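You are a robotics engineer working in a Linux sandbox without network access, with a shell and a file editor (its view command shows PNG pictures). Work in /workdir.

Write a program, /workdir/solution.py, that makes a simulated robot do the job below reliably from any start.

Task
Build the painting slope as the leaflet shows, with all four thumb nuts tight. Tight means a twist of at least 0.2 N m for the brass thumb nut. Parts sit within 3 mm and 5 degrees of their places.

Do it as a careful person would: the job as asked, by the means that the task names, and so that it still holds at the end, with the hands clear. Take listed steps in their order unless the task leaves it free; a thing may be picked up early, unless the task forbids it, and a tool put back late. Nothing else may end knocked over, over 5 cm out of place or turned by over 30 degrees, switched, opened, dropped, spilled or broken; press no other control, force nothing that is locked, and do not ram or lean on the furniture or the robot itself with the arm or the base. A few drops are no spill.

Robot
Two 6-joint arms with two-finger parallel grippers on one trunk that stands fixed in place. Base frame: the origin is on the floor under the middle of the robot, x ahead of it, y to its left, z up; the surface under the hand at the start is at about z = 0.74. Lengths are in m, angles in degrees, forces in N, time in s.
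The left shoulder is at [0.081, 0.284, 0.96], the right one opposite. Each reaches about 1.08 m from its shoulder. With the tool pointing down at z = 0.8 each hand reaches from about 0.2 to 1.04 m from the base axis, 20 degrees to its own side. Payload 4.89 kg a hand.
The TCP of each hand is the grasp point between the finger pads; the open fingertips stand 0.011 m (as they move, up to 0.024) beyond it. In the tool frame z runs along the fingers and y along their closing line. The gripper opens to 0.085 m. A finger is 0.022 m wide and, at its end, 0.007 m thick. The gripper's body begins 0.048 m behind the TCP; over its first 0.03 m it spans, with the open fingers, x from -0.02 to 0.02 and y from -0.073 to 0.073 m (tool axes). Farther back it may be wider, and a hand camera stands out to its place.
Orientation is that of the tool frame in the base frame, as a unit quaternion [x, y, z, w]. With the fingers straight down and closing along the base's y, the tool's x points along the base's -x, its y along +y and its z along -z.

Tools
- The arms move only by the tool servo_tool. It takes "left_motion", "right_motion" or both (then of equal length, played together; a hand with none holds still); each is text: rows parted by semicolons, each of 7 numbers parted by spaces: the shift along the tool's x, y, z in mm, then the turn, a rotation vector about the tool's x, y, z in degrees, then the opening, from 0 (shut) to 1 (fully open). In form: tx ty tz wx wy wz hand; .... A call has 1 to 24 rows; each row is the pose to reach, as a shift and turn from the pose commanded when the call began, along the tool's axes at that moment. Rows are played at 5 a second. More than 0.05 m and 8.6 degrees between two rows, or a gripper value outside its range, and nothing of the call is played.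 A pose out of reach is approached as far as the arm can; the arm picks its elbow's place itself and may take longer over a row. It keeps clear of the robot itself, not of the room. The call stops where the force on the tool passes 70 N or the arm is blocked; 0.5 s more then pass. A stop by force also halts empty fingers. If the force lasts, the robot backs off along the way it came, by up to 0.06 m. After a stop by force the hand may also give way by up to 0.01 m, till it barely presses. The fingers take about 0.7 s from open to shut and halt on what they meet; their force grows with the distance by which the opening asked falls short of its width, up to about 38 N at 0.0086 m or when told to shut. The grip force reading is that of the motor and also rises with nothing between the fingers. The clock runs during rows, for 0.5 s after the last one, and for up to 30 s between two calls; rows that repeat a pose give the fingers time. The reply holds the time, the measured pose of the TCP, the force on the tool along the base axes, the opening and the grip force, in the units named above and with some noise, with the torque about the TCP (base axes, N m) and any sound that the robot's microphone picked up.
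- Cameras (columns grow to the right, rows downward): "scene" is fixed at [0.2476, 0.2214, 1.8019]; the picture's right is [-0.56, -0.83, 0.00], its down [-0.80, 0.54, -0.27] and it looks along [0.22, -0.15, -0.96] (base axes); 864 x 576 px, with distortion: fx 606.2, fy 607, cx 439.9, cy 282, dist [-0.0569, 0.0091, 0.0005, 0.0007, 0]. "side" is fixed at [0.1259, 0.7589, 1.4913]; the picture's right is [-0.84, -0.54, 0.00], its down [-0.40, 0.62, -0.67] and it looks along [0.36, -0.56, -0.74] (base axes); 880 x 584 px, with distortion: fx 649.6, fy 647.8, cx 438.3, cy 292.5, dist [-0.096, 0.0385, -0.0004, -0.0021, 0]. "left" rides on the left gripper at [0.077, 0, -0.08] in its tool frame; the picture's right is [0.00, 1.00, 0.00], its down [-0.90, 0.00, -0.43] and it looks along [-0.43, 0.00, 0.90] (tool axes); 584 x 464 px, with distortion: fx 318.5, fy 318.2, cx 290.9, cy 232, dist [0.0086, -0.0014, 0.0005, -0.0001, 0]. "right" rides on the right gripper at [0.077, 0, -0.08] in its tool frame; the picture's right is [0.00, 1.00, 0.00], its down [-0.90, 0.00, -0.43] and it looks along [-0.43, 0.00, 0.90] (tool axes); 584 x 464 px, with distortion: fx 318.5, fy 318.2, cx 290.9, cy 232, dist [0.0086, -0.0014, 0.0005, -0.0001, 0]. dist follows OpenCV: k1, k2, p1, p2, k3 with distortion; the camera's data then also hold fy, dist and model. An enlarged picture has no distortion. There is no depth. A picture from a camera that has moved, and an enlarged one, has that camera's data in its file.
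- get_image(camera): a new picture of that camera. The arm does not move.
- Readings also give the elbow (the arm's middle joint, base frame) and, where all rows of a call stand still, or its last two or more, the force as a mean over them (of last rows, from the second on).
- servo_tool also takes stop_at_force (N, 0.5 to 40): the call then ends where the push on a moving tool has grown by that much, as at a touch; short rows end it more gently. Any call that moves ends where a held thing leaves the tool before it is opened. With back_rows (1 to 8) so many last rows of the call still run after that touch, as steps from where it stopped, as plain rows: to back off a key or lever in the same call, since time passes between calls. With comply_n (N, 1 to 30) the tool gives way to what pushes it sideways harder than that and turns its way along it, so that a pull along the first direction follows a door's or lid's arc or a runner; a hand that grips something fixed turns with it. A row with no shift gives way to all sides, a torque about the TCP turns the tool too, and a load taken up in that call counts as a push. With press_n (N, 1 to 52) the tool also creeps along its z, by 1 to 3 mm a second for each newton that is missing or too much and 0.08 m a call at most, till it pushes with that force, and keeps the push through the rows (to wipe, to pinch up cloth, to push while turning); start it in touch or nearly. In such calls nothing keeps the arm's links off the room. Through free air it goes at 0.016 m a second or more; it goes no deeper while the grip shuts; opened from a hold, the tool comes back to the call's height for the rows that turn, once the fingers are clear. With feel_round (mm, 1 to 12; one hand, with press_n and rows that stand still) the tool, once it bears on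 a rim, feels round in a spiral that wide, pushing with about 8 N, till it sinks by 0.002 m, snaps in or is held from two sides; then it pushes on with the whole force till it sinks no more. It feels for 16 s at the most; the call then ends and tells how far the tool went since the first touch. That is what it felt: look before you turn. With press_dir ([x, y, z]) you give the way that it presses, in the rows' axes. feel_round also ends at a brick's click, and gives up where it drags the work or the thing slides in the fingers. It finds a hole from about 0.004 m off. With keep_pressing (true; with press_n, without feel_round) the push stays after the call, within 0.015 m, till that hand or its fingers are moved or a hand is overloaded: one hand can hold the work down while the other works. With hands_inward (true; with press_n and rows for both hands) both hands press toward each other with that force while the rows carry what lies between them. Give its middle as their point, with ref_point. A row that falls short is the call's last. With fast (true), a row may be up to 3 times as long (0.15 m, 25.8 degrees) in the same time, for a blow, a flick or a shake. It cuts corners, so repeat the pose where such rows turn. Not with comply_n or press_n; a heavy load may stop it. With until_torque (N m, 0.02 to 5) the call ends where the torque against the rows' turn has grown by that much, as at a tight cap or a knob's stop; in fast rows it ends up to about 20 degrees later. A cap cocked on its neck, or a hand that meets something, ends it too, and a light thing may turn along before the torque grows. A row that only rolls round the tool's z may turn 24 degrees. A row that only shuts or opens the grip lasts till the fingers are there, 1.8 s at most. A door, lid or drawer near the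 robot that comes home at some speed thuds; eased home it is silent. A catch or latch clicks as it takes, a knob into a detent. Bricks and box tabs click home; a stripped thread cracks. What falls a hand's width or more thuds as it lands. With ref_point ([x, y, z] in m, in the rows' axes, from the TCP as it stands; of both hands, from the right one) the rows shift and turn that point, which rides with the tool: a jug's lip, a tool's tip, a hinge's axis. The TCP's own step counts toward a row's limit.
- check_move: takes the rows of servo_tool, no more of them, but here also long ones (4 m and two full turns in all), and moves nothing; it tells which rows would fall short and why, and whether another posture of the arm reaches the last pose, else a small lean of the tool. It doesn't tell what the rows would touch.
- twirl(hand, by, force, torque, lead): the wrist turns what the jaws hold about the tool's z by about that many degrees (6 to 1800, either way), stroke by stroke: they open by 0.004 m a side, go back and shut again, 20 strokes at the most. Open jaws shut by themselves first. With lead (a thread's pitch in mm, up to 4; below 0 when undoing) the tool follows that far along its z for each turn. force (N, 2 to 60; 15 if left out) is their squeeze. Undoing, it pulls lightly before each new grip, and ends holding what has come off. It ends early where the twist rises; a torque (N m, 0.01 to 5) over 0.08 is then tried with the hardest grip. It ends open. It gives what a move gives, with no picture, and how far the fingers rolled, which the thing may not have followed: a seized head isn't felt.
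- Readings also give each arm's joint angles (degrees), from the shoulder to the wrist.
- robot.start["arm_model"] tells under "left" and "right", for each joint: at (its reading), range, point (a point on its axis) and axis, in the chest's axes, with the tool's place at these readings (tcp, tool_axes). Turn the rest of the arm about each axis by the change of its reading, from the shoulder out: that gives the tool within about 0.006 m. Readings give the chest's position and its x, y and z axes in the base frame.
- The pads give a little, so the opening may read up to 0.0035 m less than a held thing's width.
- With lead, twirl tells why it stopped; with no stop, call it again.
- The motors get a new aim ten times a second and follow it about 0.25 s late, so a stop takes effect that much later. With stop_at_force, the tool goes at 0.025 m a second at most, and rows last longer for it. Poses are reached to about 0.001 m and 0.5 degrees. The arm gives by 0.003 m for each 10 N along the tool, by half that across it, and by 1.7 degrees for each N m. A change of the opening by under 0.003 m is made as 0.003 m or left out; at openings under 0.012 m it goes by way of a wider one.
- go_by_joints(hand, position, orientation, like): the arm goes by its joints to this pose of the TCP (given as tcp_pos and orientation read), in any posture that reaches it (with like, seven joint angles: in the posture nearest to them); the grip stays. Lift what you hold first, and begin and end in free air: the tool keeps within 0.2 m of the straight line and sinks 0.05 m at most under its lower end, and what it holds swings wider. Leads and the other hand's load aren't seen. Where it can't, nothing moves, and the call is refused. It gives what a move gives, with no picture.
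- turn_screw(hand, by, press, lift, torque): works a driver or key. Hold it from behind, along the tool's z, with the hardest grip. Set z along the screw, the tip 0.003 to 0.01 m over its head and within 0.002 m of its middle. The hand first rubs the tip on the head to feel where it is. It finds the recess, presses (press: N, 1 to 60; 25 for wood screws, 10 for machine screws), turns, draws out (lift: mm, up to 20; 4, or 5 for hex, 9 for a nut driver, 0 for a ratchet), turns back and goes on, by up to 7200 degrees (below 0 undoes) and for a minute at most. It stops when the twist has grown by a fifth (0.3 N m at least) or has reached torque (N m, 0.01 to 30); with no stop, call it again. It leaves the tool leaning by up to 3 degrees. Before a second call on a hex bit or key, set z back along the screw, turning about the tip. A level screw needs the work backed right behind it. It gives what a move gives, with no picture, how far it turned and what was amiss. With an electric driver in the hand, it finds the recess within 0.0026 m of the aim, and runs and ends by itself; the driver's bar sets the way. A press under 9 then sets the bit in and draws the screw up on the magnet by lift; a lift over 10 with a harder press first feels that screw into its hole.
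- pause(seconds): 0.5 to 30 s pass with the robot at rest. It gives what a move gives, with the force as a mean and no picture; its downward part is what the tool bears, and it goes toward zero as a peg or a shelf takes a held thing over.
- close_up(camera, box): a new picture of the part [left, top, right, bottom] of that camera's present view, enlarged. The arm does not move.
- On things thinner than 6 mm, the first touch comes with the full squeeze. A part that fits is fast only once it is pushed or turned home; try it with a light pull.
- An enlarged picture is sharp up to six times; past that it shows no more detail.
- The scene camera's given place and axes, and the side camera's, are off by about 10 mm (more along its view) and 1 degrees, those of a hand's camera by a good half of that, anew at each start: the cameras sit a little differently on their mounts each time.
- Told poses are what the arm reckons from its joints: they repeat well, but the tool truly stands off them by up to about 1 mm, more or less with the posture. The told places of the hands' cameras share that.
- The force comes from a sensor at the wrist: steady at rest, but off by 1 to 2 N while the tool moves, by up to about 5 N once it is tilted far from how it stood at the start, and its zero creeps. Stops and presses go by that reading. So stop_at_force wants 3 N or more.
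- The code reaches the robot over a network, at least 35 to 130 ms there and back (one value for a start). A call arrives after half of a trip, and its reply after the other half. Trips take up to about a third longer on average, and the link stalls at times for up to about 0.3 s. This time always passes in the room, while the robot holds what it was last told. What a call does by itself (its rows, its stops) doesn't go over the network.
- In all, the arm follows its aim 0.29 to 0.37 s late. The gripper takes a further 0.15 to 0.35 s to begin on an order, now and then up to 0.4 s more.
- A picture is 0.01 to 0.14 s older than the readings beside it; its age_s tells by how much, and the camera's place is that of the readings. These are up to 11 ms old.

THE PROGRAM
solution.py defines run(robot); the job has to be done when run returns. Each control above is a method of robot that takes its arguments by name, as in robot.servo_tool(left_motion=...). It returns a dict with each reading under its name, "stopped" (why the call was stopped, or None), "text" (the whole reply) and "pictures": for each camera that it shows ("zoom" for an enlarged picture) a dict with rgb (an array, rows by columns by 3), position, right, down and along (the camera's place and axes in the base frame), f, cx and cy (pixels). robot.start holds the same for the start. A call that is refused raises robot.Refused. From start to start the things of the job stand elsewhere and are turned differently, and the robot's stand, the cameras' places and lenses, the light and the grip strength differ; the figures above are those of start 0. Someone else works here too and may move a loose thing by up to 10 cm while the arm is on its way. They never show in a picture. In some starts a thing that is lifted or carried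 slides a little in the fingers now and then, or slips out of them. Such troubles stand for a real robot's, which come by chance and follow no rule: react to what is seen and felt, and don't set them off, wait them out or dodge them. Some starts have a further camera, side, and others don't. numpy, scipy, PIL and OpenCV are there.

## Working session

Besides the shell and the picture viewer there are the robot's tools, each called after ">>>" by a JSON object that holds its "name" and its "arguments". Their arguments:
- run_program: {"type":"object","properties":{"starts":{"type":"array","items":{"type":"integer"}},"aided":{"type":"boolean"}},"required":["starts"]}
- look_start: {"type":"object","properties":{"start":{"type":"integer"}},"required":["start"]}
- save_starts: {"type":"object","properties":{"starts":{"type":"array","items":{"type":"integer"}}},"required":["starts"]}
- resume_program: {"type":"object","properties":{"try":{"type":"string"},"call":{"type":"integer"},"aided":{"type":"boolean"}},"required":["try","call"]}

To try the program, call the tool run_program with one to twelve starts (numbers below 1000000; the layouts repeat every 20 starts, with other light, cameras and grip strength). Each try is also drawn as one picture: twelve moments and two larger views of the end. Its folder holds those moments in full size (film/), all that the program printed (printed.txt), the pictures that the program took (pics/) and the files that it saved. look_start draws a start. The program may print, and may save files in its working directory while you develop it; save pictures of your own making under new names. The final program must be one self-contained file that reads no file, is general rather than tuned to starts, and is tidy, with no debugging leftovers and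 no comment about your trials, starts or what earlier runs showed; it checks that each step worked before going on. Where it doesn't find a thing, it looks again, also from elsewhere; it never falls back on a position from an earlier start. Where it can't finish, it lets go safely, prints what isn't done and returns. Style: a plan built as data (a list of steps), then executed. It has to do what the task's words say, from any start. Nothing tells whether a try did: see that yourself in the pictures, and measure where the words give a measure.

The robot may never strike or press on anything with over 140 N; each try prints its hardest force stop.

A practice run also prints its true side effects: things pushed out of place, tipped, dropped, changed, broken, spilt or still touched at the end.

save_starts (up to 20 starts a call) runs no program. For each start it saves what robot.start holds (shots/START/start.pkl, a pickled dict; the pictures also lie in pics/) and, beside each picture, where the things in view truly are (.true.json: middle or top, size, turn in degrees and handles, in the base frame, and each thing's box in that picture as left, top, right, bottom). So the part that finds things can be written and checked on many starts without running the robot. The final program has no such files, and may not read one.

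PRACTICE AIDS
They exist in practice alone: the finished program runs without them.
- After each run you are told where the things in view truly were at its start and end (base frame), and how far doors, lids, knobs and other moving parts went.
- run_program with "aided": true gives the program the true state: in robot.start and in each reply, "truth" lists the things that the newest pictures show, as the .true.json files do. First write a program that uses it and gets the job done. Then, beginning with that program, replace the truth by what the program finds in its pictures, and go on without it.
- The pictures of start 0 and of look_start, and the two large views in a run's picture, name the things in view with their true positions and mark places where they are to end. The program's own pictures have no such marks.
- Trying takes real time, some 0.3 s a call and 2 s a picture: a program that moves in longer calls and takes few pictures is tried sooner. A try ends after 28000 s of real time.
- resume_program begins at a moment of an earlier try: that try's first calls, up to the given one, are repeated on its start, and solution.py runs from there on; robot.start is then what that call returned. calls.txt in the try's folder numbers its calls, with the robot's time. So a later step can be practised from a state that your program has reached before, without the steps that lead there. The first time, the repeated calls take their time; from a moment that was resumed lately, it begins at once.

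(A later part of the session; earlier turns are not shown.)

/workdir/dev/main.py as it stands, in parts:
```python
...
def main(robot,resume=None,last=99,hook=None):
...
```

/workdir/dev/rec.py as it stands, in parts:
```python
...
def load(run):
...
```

```bash
cd /workdir; cat > solution.py <<'EOF'
import sys
sys.path[:0]=['/workdir/dev','/workdir/src']
from main import main
def run(robot): main(robot,last=3)
EOF
cat dev/draw.py dev/mont.py; free -m
```

```text
import sys; sys.path.insert(0,'/workdir/src')
from c_hand import *
import pickle
np.set_printoptions(precision=2,suppress=True,linewidth=170)
def overlay(view,things,scale=2,blockers=(),hand=True):
    im=cv2.resize(view.rgb,None,fx=scale,fy=scale,interpolation=cv2.INTER_CUBIC)
    eye=view.pose[:3,3]
    for t in things:
        P=apply(t.pose,t.shape.edges_from(apply(inv(t.pose),eye))[0])
        s=view.sees(P,[*things,*blockers])
        for q in view.project(P[s]):
            q=((q+0.5)*scale-0.5)*16
            cv2.circle(im,(int(q[0]),int(q[1])),20,(0,255,255),-1,cv2.LINE_AA,4)
    if hand and view.gripper:
        g=view.gripper; 
        k=0
        for q in view.project(apply(g.pose,g.shape.corners)):
            q=((q+0.5)*scale-0.5)*16
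            cv2.circle(im,(int(q[0]),int(q[1])),40,(255,0,0),-1,cv2.LINE_AA,4)
    return im
def sheet(ims,cols,path):
    h=max(i.shape[0] for i in ims); w=max(i.shape[1] for i in ims)
    W=np.zeros((h*((len(ims)+cols-1)//cols),w*cols,3),np.uint8)
    for k,i in enumerate(ims): W[(k//cols)*h:(k//cols)*h+i.shape[0],(k%cols)*w:(k%cols)*w+i.shape[1]]=i
    cv2.imwrite(path,W[...,::-1])
NOM=pose(np.c_[[0,1,0],[-0.90238,0,-0.43094],[-0.43094,0,0.90238]],(77,0,-80))
def mk(cam,p):
    v=View(cam,p); v.gripper=Thing(finger_shape(p['gap']),v.told@inv(NOM)); return v
def features(thing,views,blockers=()):
    """per-feature residual translation"""
    rows={}
    for v in views:
        e=find_edges(thing,v,blockers,1.5)
        if e is None: continue
        w,m=agreement(e,np.zeros(12),0.6)
        n=len(thing.shape.points)
        for i,ix in enumerate(e.index):
            if w[i]<0.1: continue
            if ix<n: key=('e',thing.shape.tags[ix]); pts=thing.shape.points[np.array(thing.shape.tags)==key[1]]; c=pts.mean(0); ring=norm(pts[0]-pts[-1])<3 and len(pts)>10
            else:
                k=int(np.argmin([norm(np.cross(e.points[i]-f,a))+abs(norm(np.cross(e.points[i]-f,a))-r)*5 for f,a,l,r in thing.shape.posts])); key=('p',k); f,a,l,r=thing.shape.posts[k]; c=f+a*((e.points[i]-f)@a); ring=True
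            rad=unit(e.points[i]-c)@e.slopes[i,:3] if ring else 0
            rows.setdefault(key,[c if key[0]=='e' else thing.shape.posts[key[1]][0],ring,[]])[2].append(np.r_[e.slopes[i,:3],rad,m[i],w[i]/e.noise[i]**2])
    for key,(c,ring,R) in sorted(rows.items()):
        R=np.array(R); A=R[:,:4]; w=R[:,5].copy()
        if len(R)<8: continue
        for it in range(5):
            H=A.T@(w[:,None]*A)+np.eye(4)*0.3; x=np.linalg.solve(H,A.T@(w*R[:,4])); w=R[:,5]/(1+((A@x-R[:,4])/0.5)**2)
        sd=np.sqrt(np.diag(inv(H)))
        print(key,'ring' if ring else 'line',c,len(R),' '.join('%5.2f'%a if s<0.15 else '    .' for a,s in zip(x,sd)))
import sys
from PIL import Image
out=sys.argv[1]; cols=int(sys.argv[2]); scale=float(sys.argv[3]); fs=sys.argv[4:]
ims=[Image.open(f).convert('RGB') for f in fs]
w=int(max(i.width for i in ims)*scale); h=int(max(i.height for i in ims)*scale)
rows=(len(ims)+cols-1)//cols
W=Image.new('RGB',(w*cols,h*rows))
from PIL import ImageDraw
for k,i in enumerate(ims):
    j=i.resize((int(i.width*scale),int(i.height*scale)),Image.LANCZOS)
    ImageDraw.Draw(j).text((3,3),fs[k].split('/')[-1],fill=(255,0,255))
    W.paste(j,((k%cols)*w,(k//cols)*h))
W.save(out)
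               total        used        free      shared  buff/cache   available
Mem:            3984         321        3648          13         236        3662
Swap:              0           0           0
```

>>> {"name": "run_program", "arguments": {"starts": [2], "aided": true}}

```text
start 2: the program ran to its end; ended at 253 s after 150 calls; force stops 0; side effects: none; picture: runs/011_start2/film.png
truly, at the start (base frame, m): slope base middle [0.665, -0.045, 0.758], turned -90.0 degrees; sloping cheek middle [0.65, -0.22, 0.793], turned -90.0 degrees; sloping cheek middle [0.65, -0.275, 0.793], turned -90.0 degrees; notched tie bar middle [0.65, -0.325, 0.761], turned 0.0 degrees; beech slat middle [0.64, 0.118, 0.753], turned 0.0 degrees; beech slat middle [0.64, 0.167, 0.753], turned 0.0 degrees; beech slat middle [0.518, 0.215, 0.753], turned 174.0 degrees; beech slat middle [0.64, 0.265, 0.753], turned 0.0 degrees; beech slat middle [0.64, 0.314, 0.753], turned 0.0 degrees; thick ledge middle [0.515, -0.045, 0.761], turned -90.0 degrees; thin rail middle [0.462, -0.045, 0.755], turned -90.0 degrees; brass thumb nut middle [0.5, -0.38, 0.756], turned 90.0 degrees; brass thumb nut middle [0.443, -0.349, 0.756], turned 51.0 degrees; brass thumb nut middle [0.621, -0.372, 0.756], turned -103.0 degrees; brass thumb nut middle [0.597, -0.43, 0.749], turned -93.0 degrees; clear pane middle [0.689, -0.695, 0.777], turned -90.0 degrees
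truly, at the end (base frame, m): slope base middle [0.665, -0.045, 0.758], turned -90.0 degrees; sloping cheek middle [0.665, -0.135, 0.8], turned -90.0 degrees; sloping cheek middle [0.665, 0.045, 0.8], turned -90.0 degrees; notched tie bar middle [0.678, -0.045, 0.789], turned 90.0 degrees; beech slat middle [0.64, 0.118, 0.753], turned 0.0 degrees; beech slat middle [0.64, 0.167, 0.753], turned 0.0 degrees; beech slat middle [0.716, -0.045, 0.82], turned 90.0 degrees; beech slat middle [0.64, 0.265, 0.753], turned 0.0 degrees; beech slat middle [0.64, 0.314, 0.753], turned 0.0 degrees; thick ledge middle [0.515, -0.045, 0.761], turned -90.0 degrees; thin rail middle [0.462, -0.045, 0.755], turned -90.0 degrees; brass thumb nut middle [0.5, -0.38, 0.756], turned 90.0 degrees; brass thumb nut middle [0.443, -0.349, 0.756], turned 51.0 degrees; brass thumb nut middle [0.621, -0.372, 0.756], turned -103.0 degrees; brass thumb nut middle [0.597, -0.43, 0.749], turned -93.0 degrees; leaflet middle [0.92, -0.035, 0.873], turned -90.0 degrees
```

```bash
cd /workdir; cat runs/011_start2/out.txt
```

```text
== 0 cheek 1 call 0 lost real 0 cpu 1
calibrated left 12 0.91 [ 1.49 -3.29 -4.04 -0.39 -0.52  0.34] [664.62 -44.35 767.25   0.09   0.08   0.13]
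calibrated right 12 0.95 [-1.03 -2.89  2.79 -0.43 -0.18  0.36] [664.84 -44.46 767.21  -0.03  -0.04   0.01]
  loose cheek [ 649.71 -274.52  793.36] 0.2
  loose cheek [ 649.68 -219.56  793.16] 0.14
  loose slat [639.42 167.31 754.53] 0.58
  loose slat [517.33 215.49 753.93] 1.54
  loose slat [639.49 118.6  753.69] 0.28
  loose slat [638.99 314.04 754.71] 0.41
  loose slat [639.2  265.16 754.73] 0.45
  loose tie bar [ 649.94 -324.32  761.57] 0.73
  loose thin rail [461.33 -44.55 755.12] 1.37
  loose thick ledge [514.66 -44.45 761.6 ] 0.7
  loose nut [ 620.89 -372.1   756.09] 4.29
  loose nut [ 499.62 -380.26  755.82] 4.97
  loose nut [ 442.53 -349.26  755.9 ] 5.22
  loose nut [ 596.64 -429.78  749.71] 11.65
== 0 cheek 1 call 55  real 76 cpu 20
inspected right cheek 0.81 [ 649.73 -274.49  793.23] [ 0.02  0.04 -0.13] 0.19
grasp right 422.05 True 26 [20.    0.   33.49  0.    0.    0.  ] 0.01
again 0.86 0.89 [-0.07 -0.01 -0.05  0.04  0.06  0.01]
gap 14.0 14 [-0.14  0.2   0.56]
held 0.84 0.92 [-0.28  0.16 -0.15 -0.12  0.14  0.01] 14.0
held 0.8 0.92 [-0.02  0.11 -0.01  0.19  0.05  0.05] 14.0
work 1.0 1.0 [-0.04 -0.11 -0.02  0.04 -0.   -0.08]
off [-0.83  0.79  0.25 -0.02  0.03  0.05]
held 0.82 0.88 [ 0.06  0.05 -0.05  0.09 -0.07  0.03] 14.0
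work 1.0 1.0 [ 0.24  0.    0.08 -0.01 -0.01  0.04]
off [-0.52  0.06  0.05  0.1  -0.04  0.04]
down None [-0.55  0.05 -0.04  0.12  0.    0.08] [-0.22 -0.18  2.32]
seated 0.83 0.72 [-0.51 -0.11  0.45  0.12 -0.05  0.11]
cheek 1: in place
== 1 cheek 2 call 77  real 105 cpu 21
inspected right cheek 0.81 [ 649.94 -219.55  792.92] [ 0.26  0.01 -0.24] 0.22
grasp right 398.93 True 26 [20.    0.   33.49  0.    0.    0.  ] 0.02
again 0.87 0.9 [-0.03  0.01  0.05 -0.14  0.04 -0.04]
gap 14.0 14 [-0.07 -0.36  0.69]
held 0.83 0.89 [-0.12  0.05  0.22  0.04  0.11 -0.04] 14.0
held 0.83 0.93 [ 0.01  0.1   0.    0.14  0.01 -0.02] 14.0
work 1.0 1.0 [-0.46  0.12  0.31 -0.02 -0.03 -0.01]
off [ 0.43  0.35 -0.39  0.27  0.02 -0.03]
held 0.83 0.91 [ 0.05 -0.1  -0.05 -0.15 -0.06  0.01] 14.0
work 0.99 1.0 [-0.01 -0.14  0.01 -0.01 -0.    0.  ]
off [-0.89  0.36 -0.29  0.11 -0.01 -0.03]
held 0.84 0.94 [-0.01  0.01  0.01  0.    0.01 -0.  ] 14.0
work 1.0 1.0 [ 0.02 -0.11  0.01 -0.    0.    0.05]
off [-0.6  -0.3   0.2   0.01  0.01 -0.06]
down None [ 0.33 -0.37 -0.22  0.02 -0.06 -0.1 ] [-0.26 -0.53  2.11]
seated 0.83 0.72 [-0.28 -0.22  0.36 -0.03  0.05 -0.1 ]
cheek 2: in place
== 2 tie bar call 101  real 129 cpu 23
inspected right tie bar 0.9 [ 649.78 -324.66  761.37] [-0.17 -0.34 -0.2 ] 0.26
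grasp right 474.11 True 22 [ 28.   -0.   20.5   0.    0.  180. ] 0.02
again 0.89 0.86 [ 0.01 -0.01 -0.04  0.03  0.01  0.02]
gap 10.0 10 [-0.21 -0.02  0.71]
held 0.95 1.0 [-0.5   0.42 -1.11 -0.18 -0.54  0.15] 10.0
held 0.91 1.0 [ 0.52 -0.06 -0.4   0.01 -0.    0.11] 10.0
work 0.88 0.9 [-0.05  0.08 -0.21 -0.05 -0.08 -0.08]
off [-0.18  0.03  0.23  0.25  0.08  0.16]
held 0.93 1.0 [ 0.03  0.11 -0.26 -0.06 -0.27 -0.07] 10.0
work 0.9 0.93 [-0.17 -0.32  0.12 -0.   -0.   -0.01]
off [-0.22 -0.31 -0.53 -0.06 -0.28  0.11]
down None [ 0.34  0.12 -0.45  0.14  0.33 -0.03] [0.4  0.   1.28]
seated 0.92 1.0 [ 0.16  0.    0.4   0.31  0.29 -0.01]
tie bar: in place
== 3 slat 1 call 124  real 157 cpu 24
inspected left slat 0.93 [517.37 215.05 753.93] [ 0.04 -0.44  0.  ] 0.24
grasp left 496.99 True 32 [ 10.    -0.    24.84   0.     0.   180.  ] -6.18
again 0.96 0.99 [ 0.02  0.01 -0.01  0.09 -0.   -0.  ]
gap 20.0 20 [-0.25  0.3  -0.59]
held 0.93 0.83 [ 0.25 -0.35 -0.17  0.    0.17  0.07] 20.0
held 0.83 0.74 [-1.35 -0.04 -1.51 -0.14  0.54  0.04] 20.0
work 0.8 0.86 [-0.24  0.05 -0.18  0.09  0.07  0.13]
off [-0.89 -0.5  -2.75  0.08  0.43 -0.11]
held 0.86 0.76 [ 1.64  0.03  0.41 -0.13  0.35  0.04] 20.0
work 0.83 0.86 [-0.37  0.01  0.16 -0.03  0.03  0.01]
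off [ 2.42 -0.61 -0.21 -0.2   0.15  0.27]
held 0.87 0.79 [-0.41 -0.03  0.13 -0.14 -0.24 -0.01] 20.0
work 0.82 0.87 [ 0.1  -0.28 -0.21 -0.01  0.01  0.  ]
off [ 0.2   0.4  -0.06 -0.29 -0.11 -0.08]
down None [-0.34 -0.03 -0.36 -0.25  0.18 -0.14] [ 0.67 -0.07  0.67]
seated 0.93 0.97 [-0.42  0.35 -0.13  1.18 -0.08  0.01]
slat 1: in place
== 4 slat 2 call 150  real 186 cpu 26
```

View /workdir/runs/011_start2/film.png

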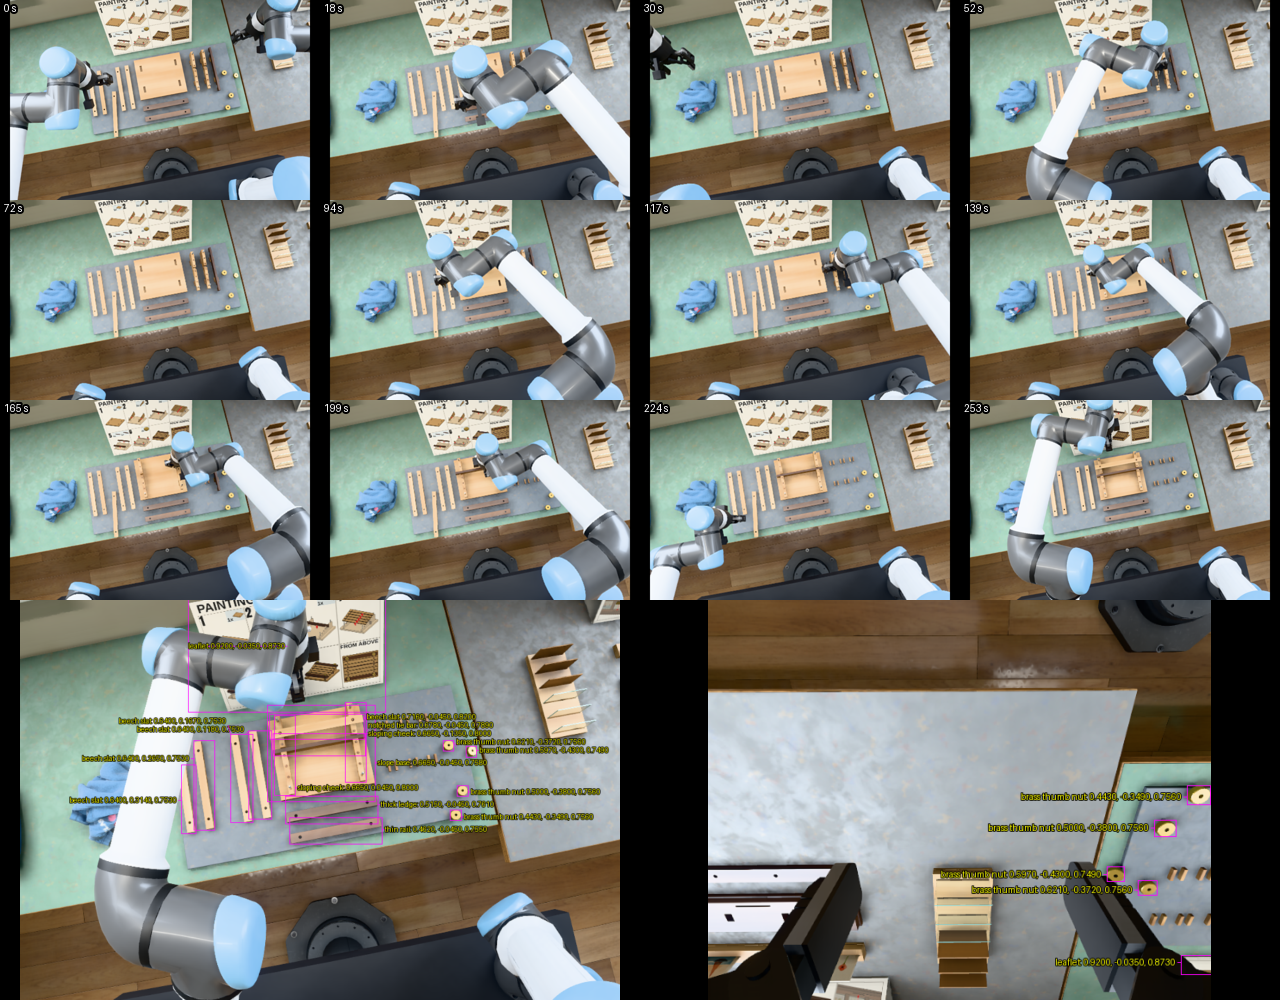

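```bash
cd /workdir; cat > solution.py <<'EOF'
import sys
sys.path[:0]=['/workdir/dev','/workdir/src']
from main import main
def run(robot): main(robot)
EOF
(while true; do free -m | sed -n 2p; sleep 10; done > /tmp/mem.log 2>&1 &)
```

```text
(no output)
```

>>> {"name": "run_program", "arguments": {"starts": [2,3,4,7], "aided": true}}

```text
start 2: the program ran to its end; ended at 1434 s after 544 calls; force stops 0; side effects: none; picture: runs/012_start2/film.png
truly, at the start (base frame, m): slope base middle [0.665, -0.045, 0.758], turned -90.0 degrees; sloping cheek middle [0.65, -0.22, 0.793], turned -90.0 degrees; sloping cheek middle [0.65, -0.275, 0.793], turned -90.0 degrees; notched tie bar middle [0.65, -0.325, 0.761], turned 0.0 degrees; beech slat middle [0.64, 0.118, 0.753], turned 0.0 degrees; beech slat middle [0.64, 0.167, 0.753], turned 0.0 degrees; beech slat middle [0.518, 0.215, 0.753], turned 174.0 degrees; beech slat middle [0.64, 0.265, 0.753], turned 0.0 degrees; beech slat middle [0.64, 0.314, 0.753], turned 0.0 degrees; thick ledge middle [0.515, -0.045, 0.761], turned -90.0 degrees; thin rail middle [0.462, -0.045, 0.755], turned -90.0 degrees; brass thumb nut middle [0.5, -0.38, 0.756], turned 90.0 degrees; brass thumb nut middle [0.443, -0.349, 0.756], turned 51.0 degrees; brass thumb nut middle [0.621, -0.372, 0.756], turned -103.0 degrees; brass thumb nut middle [0.597, -0.43, 0.749], turned -93.0 degrees; clear pane middle [0.689, -0.695, 0.777], turned -90.0 degrees
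truly, at the end (base frame, m): slope base middle [0.637, -0.012, 0.758], turned -112.0 degrees; sloping cheek middle [0.554, -0.003, 0.805], turned -142.0 degrees; sloping cheek middle [0.696, 0.108, 0.804], turned -142.0 degrees; notched tie bar middle [0.634, 0.041, 0.795], turned 38.0 degrees; beech slat middle [0.592, 0.093, 0.788], turned -142.0 degrees; beech slat middle [0.608, 0.074, 0.799], turned -142.0 degrees; beech slat middle [0.655, 0.015, 0.831], turned 38.0 degrees; beech slat middle [0.624, 0.054, 0.809], turned -142.0 degrees; beech slat middle [0.639, 0.035, 0.82], turned -142.0 degrees; thick ledge middle [0.575, 0.115, 0.787], turned -142.0 degrees; thin rail middle [0.673, -0.007, 0.842], turned -141.0 degrees; brass thumb nut middle [0.504, -0.382, 0.756], turned 90.0 degrees; brass thumb nut middle [0.503, 0.062, 0.808], turned 19.0 degrees; brass thumb nut middle [0.625, -0.374, 0.756], turned -104.0 degrees; brass thumb nut middle [0.599, -0.432, 0.749], turned -99.0 degrees; clear pane middle [0.605, -0.695, 0.777], turned -90.0 degrees
cheek 1: the cheek is no longer where it was seen | thumb nut 1: the thumb nut 1 is not right in its place | thumb nut 1: the right arm was stopped: stopped in row 7 (right hand): the held thing left the tool; the commanded pose is now the measured one | thumb nut 1: the base is no longer where it was seen | thumb nut 1: the base is not in sight | thumb nut 1: the base is not in sight | thumb nut 1: the base is not in sight | thumb nut 1: the base is not in sight | thumb nut 1: the base is not in sight | UNDONE ['thumb nut 1', 'thumb nut 2', 'thumb nut 3', 'thumb nut 4']

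start 3: the program ran to its end; ended at 754 s after 356 calls; force stops 0; side effects: none; picture: runs/012_start3/film.png
truly, at the start (base frame, m): slope base middle [0.604, 0.018, 0.758], turned 9.0 degrees; sloping cheek middle [0.55, -0.17, 0.793], turned -90.0 degrees; sloping cheek middle [0.55, -0.225, 0.793], turned -90.0 degrees; notched tie bar middle [0.55, -0.275, 0.761], turned 0.0 degrees; beech slat middle [0.54, 0.168, 0.753], turned 0.0 degrees; beech slat middle [0.54, 0.217, 0.753], turned 0.0 degrees; beech slat middle [0.54, 0.266, 0.753], turned 0.0 degrees; beech slat middle [0.54, 0.315, 0.753], turned 0.0 degrees; beech slat middle [0.542, 0.426, 0.744], turned -11.0 degrees; thick ledge middle [0.415, 0.005, 0.761], turned -90.0 degrees; thin rail middle [0.362, 0.005, 0.755], turned -90.0 degrees; brass thumb nut middle [0.4, -0.33, 0.756], turned 90.0 degrees; brass thumb nut middle [0.681, -0.347, 0.756], turned 20.0 degrees; brass thumb nut middle [0.533, -0.358, 0.756], turned 125.0 degrees; brass thumb nut middle [0.63, -0.315, 0.756], turned 65.0 degrees; grey drawing board middle [0.51, 0.01, 0.748], turned -90.0 degrees
truly, at the end (base frame, m): slope base middle [0.604, 0.018, 0.758], turned 9.0 degrees; sloping cheek middle [0.516, 0.004, 0.801], turned -171.0 degrees; sloping cheek middle [0.694, 0.032, 0.799], turned -171.0 degrees; notched tie bar middle [0.607, 0.005, 0.789], turned 9.0 degrees; beech slat middle [0.54, 0.167, 0.753], turned 0.0 degrees; beech slat middle [0.54, 0.218, 0.753], turned 0.0 degrees; beech slat middle [0.614, -0.033, 0.819], turned 9.0 degrees; beech slat middle [0.565, 0.189, 0.753], turned -1.0 degrees; beech slat middle [0.609, -0.007, 0.812], turned 9.0 degrees;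 thick ledge middle [0.415, 0.005, 0.761], turned -90.0 degrees; thin rail middle [0.362, 0.005, 0.755], turned -90.0 degrees; brass thumb nut middle [0.4, -0.33, 0.756], turned 90.0 degrees; brass thumb nut middle [0.681, -0.347, 0.756], turned 20.0 degrees; brass thumb nut middle [0.533, -0.358, 0.756], turned 125.0 degrees; brass thumb nut middle [0.63, -0.315, 0.756], turned 65.0 degrees; clear pane middle [0.505, -0.645, 0.777], turned -90.0 degrees
the left arm was stopped: stopped in row 7 (left hand): the held thing left the tool; the commanded pose is now the measured one | slat 3: no slat is in sight and in reach | slat 3: no slat is in sight and in reach | slat 3: no slat is in sight and in reach | slat 3: no slat is in sight and in reach | slat 3: no slat is in sight and in reach | slat 3: no slat is in sight and in reach | slat 3: no slat is in sight and in reach | slat 3: no slat is in sight and in reach | UNDONE ['slat 3', 'slat 4', 'slat 5', 'thin rail', 'thick ledge', 'thumb nut 1', 'thumb nut 2', 'thumb nut 3', 'thumb nut 4']

start 4: the program ran to its end; ended at 1041 s after 557 calls; force stops 0; side effects: sl slat0 is still touched; picture: runs/012_start4/film.png
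truly, at the start (base frame, m): slope base middle [0.615, -0.045, 0.758], turned -90.0 degrees; sloping cheek middle [0.6, -0.22, 0.793], turned -90.0 degrees; sloping cheek middle [0.6, -0.275, 0.793], turned -90.0 degrees; notched tie bar middle [0.6, -0.325, 0.761], turned 0.0 degrees; beech slat middle [0.59, 0.118, 0.753], turned 0.0 degrees; beech slat middle [0.59, 0.167, 0.753], turned 0.0 degrees; beech slat middle [0.59, 0.216, 0.753], turned 0.0 degrees; beech slat middle [0.59, 0.265, 0.753], turned 0.0 degrees; beech slat middle [0.59, 0.314, 0.753], turned 0.0 degrees; thick ledge middle [0.465, -0.045, 0.761], turned -90.0 degrees; thin rail middle [0.399, -0.198, 0.755], turned -99.0 degrees; brass thumb nut middle [0.45, -0.38, 0.756], turned 90.0 degrees; brass thumb nut middle [0.459, -0.261, 0.756], turned 3.0 degrees; brass thumb nut middle [0.569, -0.396, 0.756], turned -93.0 degrees; brass thumb nut middle [0.692, -0.384, 0.756], turned 82.0 degrees; grey drawing board middle [0.56, -0.04, 0.748], turned -90.0 degrees
truly, at the end (base frame, m): slope base middle [0.64, -0.159, 0.758], turned -85.0 degrees; sloping cheek middle [0.648, -0.248, 0.8], turned -85.0 degrees; sloping cheek middle [0.632, -0.069, 0.8], turned -85.0 degrees; notched tie bar middle [0.654, -0.157, 0.789], turned 95.0 degrees; beech slat middle [0.358, -0.7, 1.023], turned 1.0 degrees; beech slat middle [0.548, 0.101, 0.753], turned 0.0 degrees; beech slat middle [0.636, -0.128, 0.802], turned -95.0 degrees; beech slat middle [0.666, -0.156, 0.813], turned -85.0 degrees; beech slat middle [0.691, -0.154, 0.819], turned -85.0 degrees; thick ledge middle [0.48, -0.123, 0.761], turned -91.0 degrees; thin rail middle [0.412, -0.276, 0.755], turned -100.0 degrees; brass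 thumb nut middle [0.461, -0.458, 0.756], turned 89.0 degrees; brass thumb nut middle [0.472, -0.339, 0.756], turned 2.0 degrees; brass thumb nut middle [0.58, -0.475, 0.756], turned -93.0 degrees; brass thumb nut middle [0.703, -0.464, 0.756], turned 81.0 degrees; clear pane middle [0.555, -0.695, 0.777], turned -90.0 degrees
slat 3: the left arm was stopped: stopped in row 24 (left hand): the held thing left the tool; the commanded pose is now the measured one | slat 3: the fingers missed the slat | slat 3: the slat does not go in | slat 3: the slat does not go in | slat 3: the base is no longer where it was seen | slat 3: the slat does not go in | slat 3: the slat does not go in | slat 3: the slat does not go in | UNDONE ['slat 3', 'slat 4', 'slat 5', 'thin rail', 'thick ledge', 'thumb nut 1', 'thumb nut 2', 'thumb nut 3', 'thumb nut 4']

start 7: the program ran to its end; ended at 560 s after 297 calls; force stops 0; side effects: none; picture: runs/012_start7/film.png
truly, at the start (base frame, m): slope base middle [0.752, -0.018, 0.757], turned 93.0 degrees; sloping cheek middle [0.65, -0.17, 0.793], turned -90.0 degrees; sloping cheek middle [0.65, -0.225, 0.793], turned -90.0 degrees; notched tie bar middle [0.65, -0.275, 0.761], turned 0.0 degrees; beech slat middle [0.64, 0.168, 0.753], turned 0.0 degrees; beech slat middle [0.64, 0.217, 0.753], turned 0.0 degrees; beech slat middle [0.64, 0.266, 0.753], turned 0.0 degrees; beech slat middle [0.64, 0.315, 0.753], turned 0.0 degrees; beech slat middle [0.64, 0.364, 0.753], turned 0.0 degrees; thick ledge middle [0.512, 0.022, 0.761], turned 84.0 degrees; thin rail middle [0.462, 0.005, 0.755], turned -90.0 degrees; brass thumb nut middle [0.5, -0.33, 0.756], turned 90.0 degrees; brass thumb nut middle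 [0.743, -0.329, 0.756], turned 27.0 degrees; brass thumb nut middle [0.605, -0.368, 0.756], turned 0.0 degrees; brass thumb nut middle [0.795, -0.317, 0.749], turned 89.0 degrees; grey drawing board middle [0.61, 0.01, 0.748], turned -90.0 degrees
truly, at the end (base frame, m): slope base middle [0.752, -0.018, 0.757], turned 93.0 degrees; sloping cheek middle [0.65, -0.17, 0.793], turned -90.0 degrees; sloping cheek middle [0.65, -0.225, 0.793], turned -90.0 degrees; notched tie bar middle [0.65, -0.275, 0.761], turned 0.0 degrees; beech slat middle [0.64, 0.168, 0.753], turned 0.0 degrees; beech slat middle [0.64, 0.217, 0.753], turned 0.0 degrees; beech slat middle [0.64, 0.266, 0.753], turned 0.0 degrees; beech slat middle [0.64, 0.315, 0.753], turned 0.0 degrees; beech slat middle [0.64, 0.364, 0.753], turned 0.0 degrees; thick ledge middle [0.512, 0.022, 0.761], turned 84.0 degrees; thin rail middle [0.462, 0.005, 0.755], turned -90.0 degrees; brass thumb nut middle [0.5, -0.33, 0.756], turned 90.0 degrees; brass thumb nut middle [0.743, -0.329, 0.756], turned 27.0 degrees; brass thumb nut middle [0.605, -0.368, 0.756], turned 0.0 degrees; brass thumb nut middle [0.795, -0.317, 0.749], turned 89.0 degrees; clear pane middle [0.605, -0.645, 0.777], turned -90.0 degrees
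cheek 1: the right arm has no free way | cheek 1: the right arm has no free way | cheek 1: the right arm has no free way | cheek 1: the right arm has no free way | cheek 1: the right arm has no free way | cheek 1: the right arm has no free way | cheek 1: the right arm has no free way | cheek 1: the right arm has no free way | UNDONE ['cheek 1', 'cheek 2', 'tie bar', 'slat 1', 'slat 2', 'slat 3', 'slat 4', 'slat 5', 'thin rail', 'thick ledge', 'thumb nut 1', 'thumb nut 2', 'thumb nut 3', 'thumb nut 4']
```

```bash
cd /workdir; sort -k3 -n /tmp/mem.log | tail -1; grep -v "^  loose\|^held\|^work \|^again\|^gap\|^off" runs/012_start2/out.txt | cut -c1-200
```

```text
Mem:            3984        1681        2184          13         341        2303
== 0 cheek 1 call 0 lost real 0 cpu 1
calibrated left 12 0.91 [ 1.44 -3.3  -4.22 -0.43 -0.52  0.34] [664.78 -44.41 767.49   0.07   0.05   0.12]
calibrated right 12 0.95 [-1.05 -2.51  2.29 -0.41 -0.18  0.34] [664.9  -44.48 767.77  -0.05  -0.     0.04]
== 0 cheek 1 call 55  real 95 cpu 23
inspected right cheek 0.46 [ 623.71 -274.8   786.68] [ 0.17 -0.24 -0.29] 1.88
cheek 1: the cheek is no longer where it was seen
== 0 cheek 1 call 59 lost real 104 cpu 24
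== 0 cheek 1 call 80  real 136 cpu 37
inspected right cheek 0.8 [ 650.01 -274.62  793.47] [ 0.21  0.01 -0.5 ] 0.19
grasp right 422.21 True 26 [20.    0.   33.49  0.    0.    0.  ] 0.01
down None [-0.07  0.62  0.46  0.18 -0.06 -0.16] [-0.54 -0.54  3.41]
seated 0.82 0.74 [ 0.04  0.3   0.42  0.39 -0.18 -0.13]
cheek 1: in place
== 1 cheek 2 call 103  real 170 cpu 38
inspected right cheek 0.81 [ 649.74 -219.62  793.68] [-0.08  0.01 -0.13] 0.15
grasp right 399.01 True 26 [20.    0.   33.49  0.    0.    0.  ] 0.03
down None [ 0.01  0.13 -0.01 -0.05 -0.13 -0.07] [-0.43 -0.45  2.01]
seated 0.83 0.74 [ 0.25  0.11 -0.08  0.07 -0.08  0.05]
cheek 2: in place
== 2 tie bar call 125  real 194 cpu 39
inspected right tie bar 0.89 [ 649.66 -324.53  761.95] [-0.26  0.14 -0.19] 0.18
grasp right 474.02 True 22 [ 28.   -0.   20.5   0.    0.  180. ] 0.04
down None [-0.26 -0.21 -0.58  0.03  0.1  -0.08] [ 0.15 -0.04  0.94]
seated 0.91 1.0 [-0.22 -0.11  0.24  0.01  0.2  -0.07]
tie bar: in place
== 3 slat 1 call 148  real 222 cpu 41
inspected left slat 0.93 [517.43 215.04 754.09] [ 0.02 -0.24 -0.22] 0.09
grasp left 496.65 True 32 [ 10.    -0.    24.84   0.     0.   180.  ] -6.18
down None [-0.57  0.16 -0.44  0.17  0.02 -0.2 ] [ 0.27 -0.37 -0.06]
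seated 0.91 0.97 [-0.47  0.44  0.02  1.12 -0.07 -0.03]
slat 1: in place
== 4 slat 2 call 175  real 252 cpu 43
inspected left slat 0.94 [639.24 314.04 754.14] [-0.08 -0.15 -0.2 ] 0.34
grasp left 510.57 True 32 [-10.     0.    24.84   0.     0.     0.  ] 0.13
down None [ 0.1   0.35  4.23 -0.04 -0.29 -0.  ] [ 0.99 -0.16 -0.64]
seated 0.9 0.98 [-0.16  0.25 -0.47  0.06  0.02 -0.  ]
slat 2: in place
== 5 slat 3 call 200  real 280 cpu 45
inspected left slat 0.94 [639.28 265.02 754.06] [-0.18 -0.14 -0.35] 0.66
grasp left 507.9 True 32 [ 10.    -0.    24.84   0.     0.   180.  ] 0.13
down None [ 0.19  0.41  4.29 -0.03 -0.29 -0.03] [ 1.21 -1.09 -0.05]
seated 0.81 0.98 [ 0.22 -0.01 -0.09  0.6  -0.06 -0.03]
slat 3: in place
== 6 slat 4 call 223  real 307 cpu 47
inspected left slat 0.94 [639.32 167.26 754.69] [-0.55  0.02  0.25] 0.49
grasp left 511.41 True 32 [-10.     0.    24.84   0.     0.     0.  ] 0.11
down None [-0.14  0.29  4.78 -0.02  0.12  0.19] [ 0.68 -0.71 -0.65]
seated 0.87 0.97 [ 0.01 -0.07  0.15  0.82 -0.02 -0.03]
slat 4: in place
== 7 slat 5 call 246  real 333 cpu 48
inspected left slat 0.94 [639.33 118.37 754.34] [-0.57 -0.16  0.28] 0.43
grasp left 600.46 True 32 [ 35.    -0.    24.84   0.     0.   180.  ] 0.14
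down None [ 0.08  0.41  4.23 -0.06  0.2  -0.06] [ 1.05 -0.75 -0.4 ]
seated 0.88 0.98 [-0.05  0.03  0.4   0.82  0.04  0.02]
slat 5: in place
== 8 thin rail call 269  real 361 cpu 50
inspected right thin rail 0.91 [461.68 -44.45 756.02] [0.24 0.1  0.01] 0.68
grasp right 577.35 True 36 [ 10.    -0.    24.65   0.     0.   180.  ] 90.04
down stopped in row 8 (right hand): the force on the tool changed by as much as was asked; the commanded pose now lies on the row's line, as far along as the tool got [0.37 0.04 0.42 0.26 0.08 0.12] [
seated 0.83 0.72 [ 0.12  0.31  0.15 -0.38  0.61  0.08]
thin rail: in place
== 9 thick ledge call 299  real 398 cpu 52
inspected right thick ledge 0.92 [514.62 -44.56 761.93] [-0.41 -0.03 -0.21] 0.35
grasp right 546.85 True 36 [ 10.    -0.    24.15   0.     0.   180.  ] 90.0
down stopped in row 11 (right hand): the force on the tool changed by as much as was asked; the commanded pose now lies on the row's line, as far along as the tool got [-0.05  0.26  0.11 -0.03  0.02 -
seated 0.85 0.58 [ 0.1  -0.52  0.84  0.46  0.33 -0.31]
thick ledge: in place
== 10 thumb nut 1 call 321  real 422 cpu 54
inspected right nut 0.85 [ 442.43 -348.88  757.45] [-0.74  0.3   0.82] 2.53
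grasp right 298.21 True 38 [ 0.    0.   20.03  0.    0.    0.  ] -0.0
down stopped in row 4 (right hand): the force on the tool changed by as much as was asked; the commanded pose now lies on the row's line, as far along as the tool got [ 0.22 -0.51  7.39  0.34  0.    0
twirl None [   0.29   -1.67   25.57   -1.12    0.2  -134.61] 38.4
twirl None [  -0.17   -1.36   18.37   -1.13   -0.1  -135.48] 38.4
twirl None [-0.54 -0.67 21.88  0.19 -0.19 -1.5 ] 38.4
twirl it turns too hard, or the strokes slip, at about 0.32 N m [ -0.55  -0.77  20.78  -0.22  -0.12 -67.63] 38.7
thumb nut 1: the thumb nut 1 is not right in its place
== 10 thumb nut 1 call 348 lost real 759 cpu 62
  stays cheek 1 0.64 494
  stays cheek 2 0.68 283
  stays tie bar 0.64 203
  stays slat 1 0.96 583
  stays slat 2 0.91 692
  stays slat 3 0.92 760
  stays slat 4 0.88 682
  stays slat 5 0.9 697
  stays thin rail 0.83 724
  stays thick ledge 0.74 844
== 10 thumb nut 1 call 369  real 797 cpu 77
twirl None [  -0.57    0.39   20.62    0.53    0.64 -135.04] 38.7
twirl the twist at the wrist rose to the torque asked for [-1.27  0.59 20.32 -0.2   0.72 20.8 ] 39.6
seated 0.8 0.77 [-0.48  0.22  1.98  0.3   0.    0.  ]
inspected right nut 0.68 [ 581.62 -133.26  816.01] [-1.72  0.8   0.52] 3.29
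grasp right 360.77 True 38 [ 0.    0.   20.03  0.    0.    0.  ] -0.0
thumb nut 1: the right arm was stopped: stopped in row 7 (right hand): the held thing left the tool; the commanded pose is now the measured one
== 10 thumb nut 1 call 394 lost real 1064 cpu 85
  stays cheek 1 0.64 357
  stays cheek 2 0.69 334
  stays tie bar 0.62 206
  stays slat 1 0.95 707
  stays slat 2 0.94 760
  stays slat 3 0.93 819
  stays slat 4 0.92 846
  stays slat 5 0.93 770
  stays thin rail 0.82 765
  stays thick ledge 0.74 953
== 10 thumb nut 1 call 415  real 1100 cpu 101
twirl the twist at the wrist rose to the torque asked for [-0.49  0.42 21.79 -0.22 -0.19 20.12] 38.7
seated 0.77 0.69 [-0.55  0.06  2.04  0.46  0.    0.  ]
inspected right nut 0.66 [ 574.55 -137.37  814.91] [-0.41  0.02 -0.22] 7.57
grasp right 375.36 True 38 [  0.     0.    20.03   0.     0.   -15.  ] -14.96
thumb nut 1: the base is no longer where it was seen
== 10 thumb nut 1 call 438 lost real 1180 cpu 111
thumb nut 1: the base is not in sight
== 10 thumb nut 1 call 463 lost real 1229 cpu 119
thumb nut 1: the base is not in sight
== 10 thumb nut 1 call 483 lost real 1266 cpu 126
thumb nut 1: the base is not in sight
== 10 thumb nut 1 call 503 lost real 1309 cpu 135
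thumb nut 1: the base is not in sight
== 10 thumb nut 1 call 523 lost real 1348 cpu 143
thumb nut 1: the base is not in sight
UNDONE ['thumb nut 1', 'thumb nut 2', 'thumb nut 3', 'thumb nut 4']
```

View /workdir/runs/012_start2/film.png

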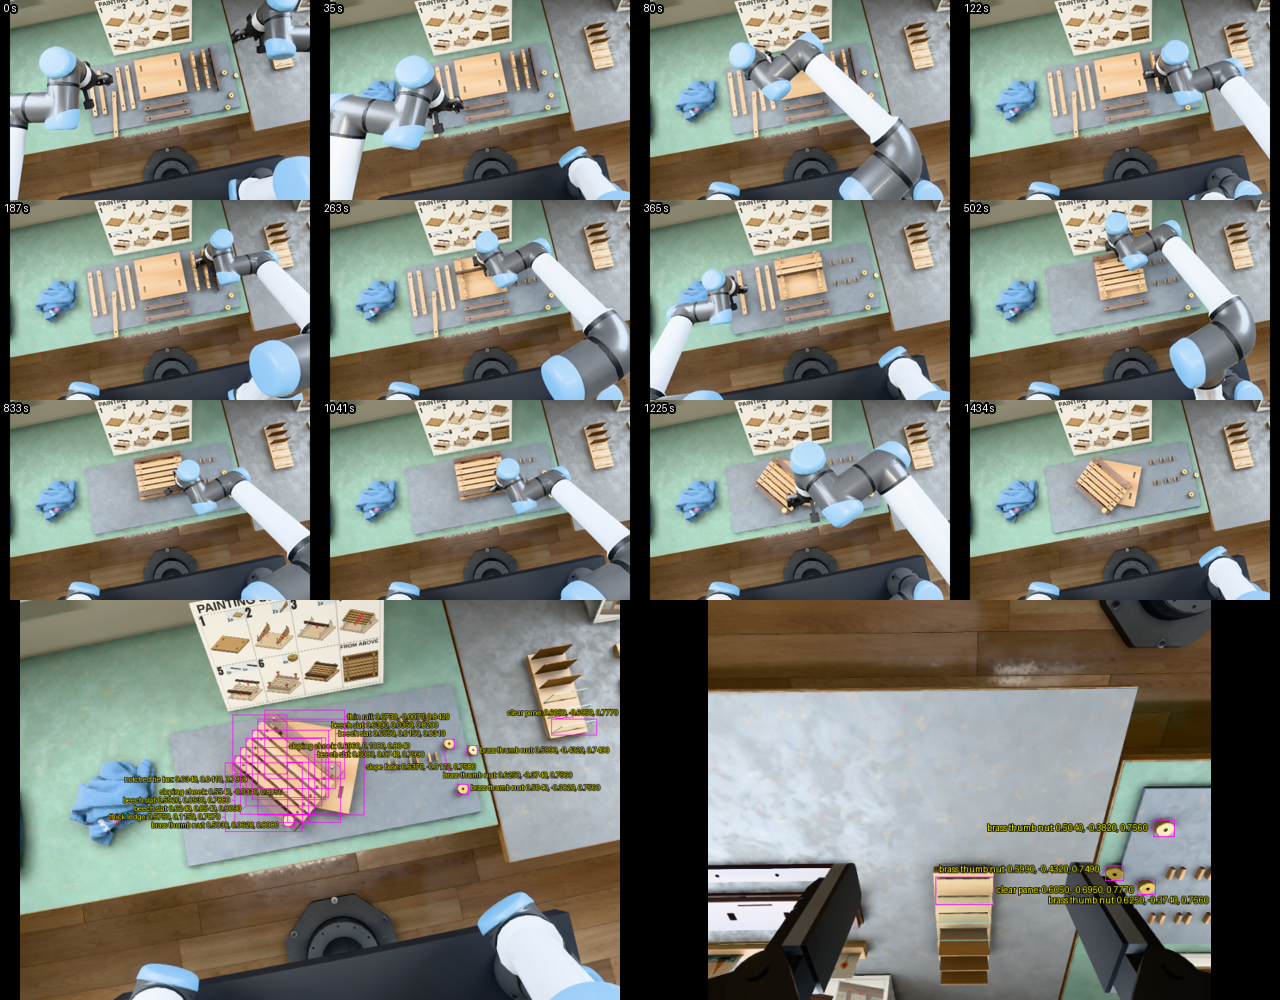

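```bash
cd /workdir; cat > dev/tr.py <<'EOF'
# usage: tr.py run from to [name filter]: truth changes
import sys,pickle
run='/workdir/runs/'+sys.argv[1]; a,b=int(sys.argv[2]),int(sys.argv[3]); flt=sys.argv[4] if len(sys.argv)>4 else ''
log=pickle.load(open(run+'/log.pkl','rb')); seen=set()
for q in log:
    if a<=q['n']<=b and q['truth']:
        for t in q['truth']:
            if flt in t['name']:
                k=(t['name'],tuple(t.get('middle',())),t.get('turn'))
                if k not in seen: seen.add(k); print(q['n'],q['file'],{x:y for x,y in t.items() if 'box' not in x})
EOF
python dev/tr.py 012_start2 335 395 nut | cut -c1-250; sed -n '340,350p;369,396p' runs/012_start2/calls.log | cut -c1-420
```

```text
336 pics/336_right.png {'name': 'brass thumb nut', 'centre': [0.5, -0.38, 0.756], 'size': [0.026, 0.026, 0.014], 'yaw': 90.0, 'tilt': 0, 'foot_top_z': [0.749, 0.763]}
340 528s(0.6) servo_tool ['right'] {} p[583.1, -133.9, 837.9] F[0.2, -0.2, -0.1] T[0.01, 0.01, 0.0] g38.4 
341 608s(80.3) twirl ['right'] {'hand': 'right', 'by': 1800, 'force': 15, 'torque': 0.35, 'lead': 1} p[582.9, -135.1, 833.8] F[0.2, -0.3, -0.2] T[0.03, 0.03, 0.0] g38.4 fingers rolled: 1080.0 | strokes: 7
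342 611s(2.5) servo_tool ['right'] {} p[582.8, -134.5, 837.2] F[0.5, -0.5, 0.1] T[0.04, 0.05, 0.01] g38.4 
343 612s(0.6) servo_tool ['right'] {} p[582.7, -134.3, 837.5] F[0.4, -0.3, -0.1] T[0.03, 0.04, 0.01] g38.4 
344 696s(84.3) twirl ['right'] {'hand': 'right', 'by': 1800, 'force': 15, 'torque': 0.35, 'lead': 1} p[582.5, -134.4, 837.3] F[0.1, -0.7, -0.3] T[0.07, 0.01, 0.02] g38.4 fingers rolled: 828.0 | strokes: 7
345 698s(1.7) servo_tool ['right'] {} p[583.0, -133.5, 837.5] F[0.8, -0.8, -0.3] T[0.1, 0.13, 0.0] g38.4 
346 757s(59.5) twirl ['right'] {'hand': 'right', 'by': 1800, 'force': 15, 'torque': 0.35, 'lead': 1} p[582.5, -134.5, 836.2] F[0.1, -0.6, -0.1] T[0.08, 0.02, 0.01] g38.7 STOP it turns too hard, or the strokes slip, at about 0.32 N m fingers rolled: 447.0 | strokes: 5
347 759s(1.5) servo_tool ['right'] {} p[582.5, -134.5, 836.2] F[0.1, -0.5, 0.2] T[0.05, 0.01, 0.02] g46.8 
348 759s(0.8) servo_tool ['right'] {} p[582.2, -134.5, 866.6] F[0.6, -0.6, 0.3] T[0.07, 0.09, 0.0] g46.8 
349 760s(0.6) pause [] {'seconds': 0.5} 
350 761s(0.7) servo_tool ['right'] {} p[582.2, -134.5, 866.5] F[0.5, -0.7, 0.1] T[0.08, 0.07, -0.01] g54.9 
369 782s(0.7) get_image [] {'camera': 'left'} 
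370 808s(10.4) servo_tool ['left'] {} p[350.9, 700.4, 1049.7] F[0.3, -0.2, 0.0] T[0.01, 0.04, 0.01] g85.2 
371 812s(4.1) servo_tool ['right'] {} p[582.6, -134.1, 867.5] F[0.4, -0.7, 0.1] T[0.1, 0.06, 0.02] g38.0 
372 813s(0.8) servo_tool ['right'] {} p[582.8, -134.1, 838.1] F[0.6, -0.8, -0.3] T[0.11, 0.08, 0.02] g38.0 
373 924s(111.8) twirl ['right'] {'hand': 'right', 'by': 1800, 'force': 15, 'torque': 0.35, 'lead': 1} p[582.4, -134.3, 836.8] F[0.2, -0.6, -0.4] T[0.06, 0.02, 0.01] g38.7 fingers rolled: 720.0 | strokes: 9
374 927s(2.9) servo_tool ['right'] {} p[582.5, -135.3, 837.6] F[0.2, 0.0, 0.2] T[-0.01, 0.02, 0.02] g38.7 
375 928s(0.7) servo_tool ['right'] {} p[582.5, -135.4, 837.5] F[0.3, -0.4, 0.0] T[0.03, 0.05, 0.03] g38.7 
376 1033s(104.8) twirl ['right'] {'hand': 'right', 'by': 1800, 'force': 15, 'torque': 0.35, 'lead': 1} p[581.7, -134.1, 836.5] F[0.3, -0.5, 0.0] T[0.06, 0.05, 0.01] g39.6 STOP the twist at the wrist rose to the torque asked for fingers rolled: 565.0 | strokes: 8
377 1034s(1.2) servo_tool ['right'] {} p[581.7, -134.1, 836.5] F[0.1, -0.5, 0.0] T[0.04, 0.01, 0.01] g47.6 
378 1035s(0.8) servo_tool ['right'] {} p[581.6, -134.0, 866.8] F[0.2, -0.3, -0.3] T[0.03, 0.04, 0.01] g47.6 
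379 1036s(1.4) servo_tool ['right'] {} p[553.2, -64.2, 966.6] F[0.5, -0.9, -0.1] T[0.12, 0.05, 0.01] g85.2 
380 1037s(0.7) get_image [] {'camera': 'right'} 
381 1038s(1.3) servo_tool ['right'] {} p[553.0, -205.2, 965.4] F[0.6, -0.5, 0.3] T[0.07, 0.1, 0.02] g85.2 
382 1039s(0.7) get_image [] {'camera': 'right'} 
383 1046s(2.3) servo_tool ['right'] {} p[553.9, -204.3, 968.6] F[-0.1, -0.8, 0.0] T[0.08, -0.01, 0.0] g85.2 
384 1047s(0.7) get_image [] {'camera': 'right'} 
385 1048s(0.9) servo_tool ['right'] {} p[553.1, -64.7, 968.7] F[0.8, -0.8, 0.0] T[0.1, 0.1, 0.01] g85.2 
386 1049s(0.7) get_image [] {'camera': 'right'} 
387 1054s(2.2) servo_tool ['right'] {} p[581.7, -137.2, 873.4] F[0.8, -0.2, 0.1] T[0.02, 0.1, 0.01] g37.6 
388 1054s(0.7) get_image [] {'camera': 'right'} 
389 1055s(0.6) servo_tool ['right'] {} p[582.3, -135.8, 860.2] F[0.8, -0.2, -0.2] T[0.02, 0.11, 0.03] g37.6 
390 1056s(0.8) servo_tool ['right'] {'stop_at_force': 6} p[582.7, -135.0, 838.2] F[0.8, -0.6, 0.2] T[0.06, 0.12, 0.02] g37.6 
391 1058s(1.9) servo_tool ['right'] {} p[582.7, -135.1, 838.3] F[0.7, -1.5, 0.4] T[0.04, 0.11, 0.0] g25.6 
392 1061s(3.5) servo_tool ['right'] {'stop_at_force': 12} p[582.7, -136.1, 861.0] F[2.1, 0.3, -7.2] T[-0.04, 0.12, -0.08] g25.6 
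393 1062s(0.7) get_image [] {'camera': 'right'} 
394 1064s(2.4) servo_tool ['right'] {} p[582.6, -135.6, 873.4] F[0.9, -0.9, 0.1] T[0.11, 0.12, 0.03] g0.0 STOP stopped in row 7 (right hand): the held thing left the tool; the commanded pose is now the measured one 
395 1065s(0.5) pause [] {'seconds': 0.5} 
396 1065s(0.5) pause [] {'seconds': 0.5} 
```

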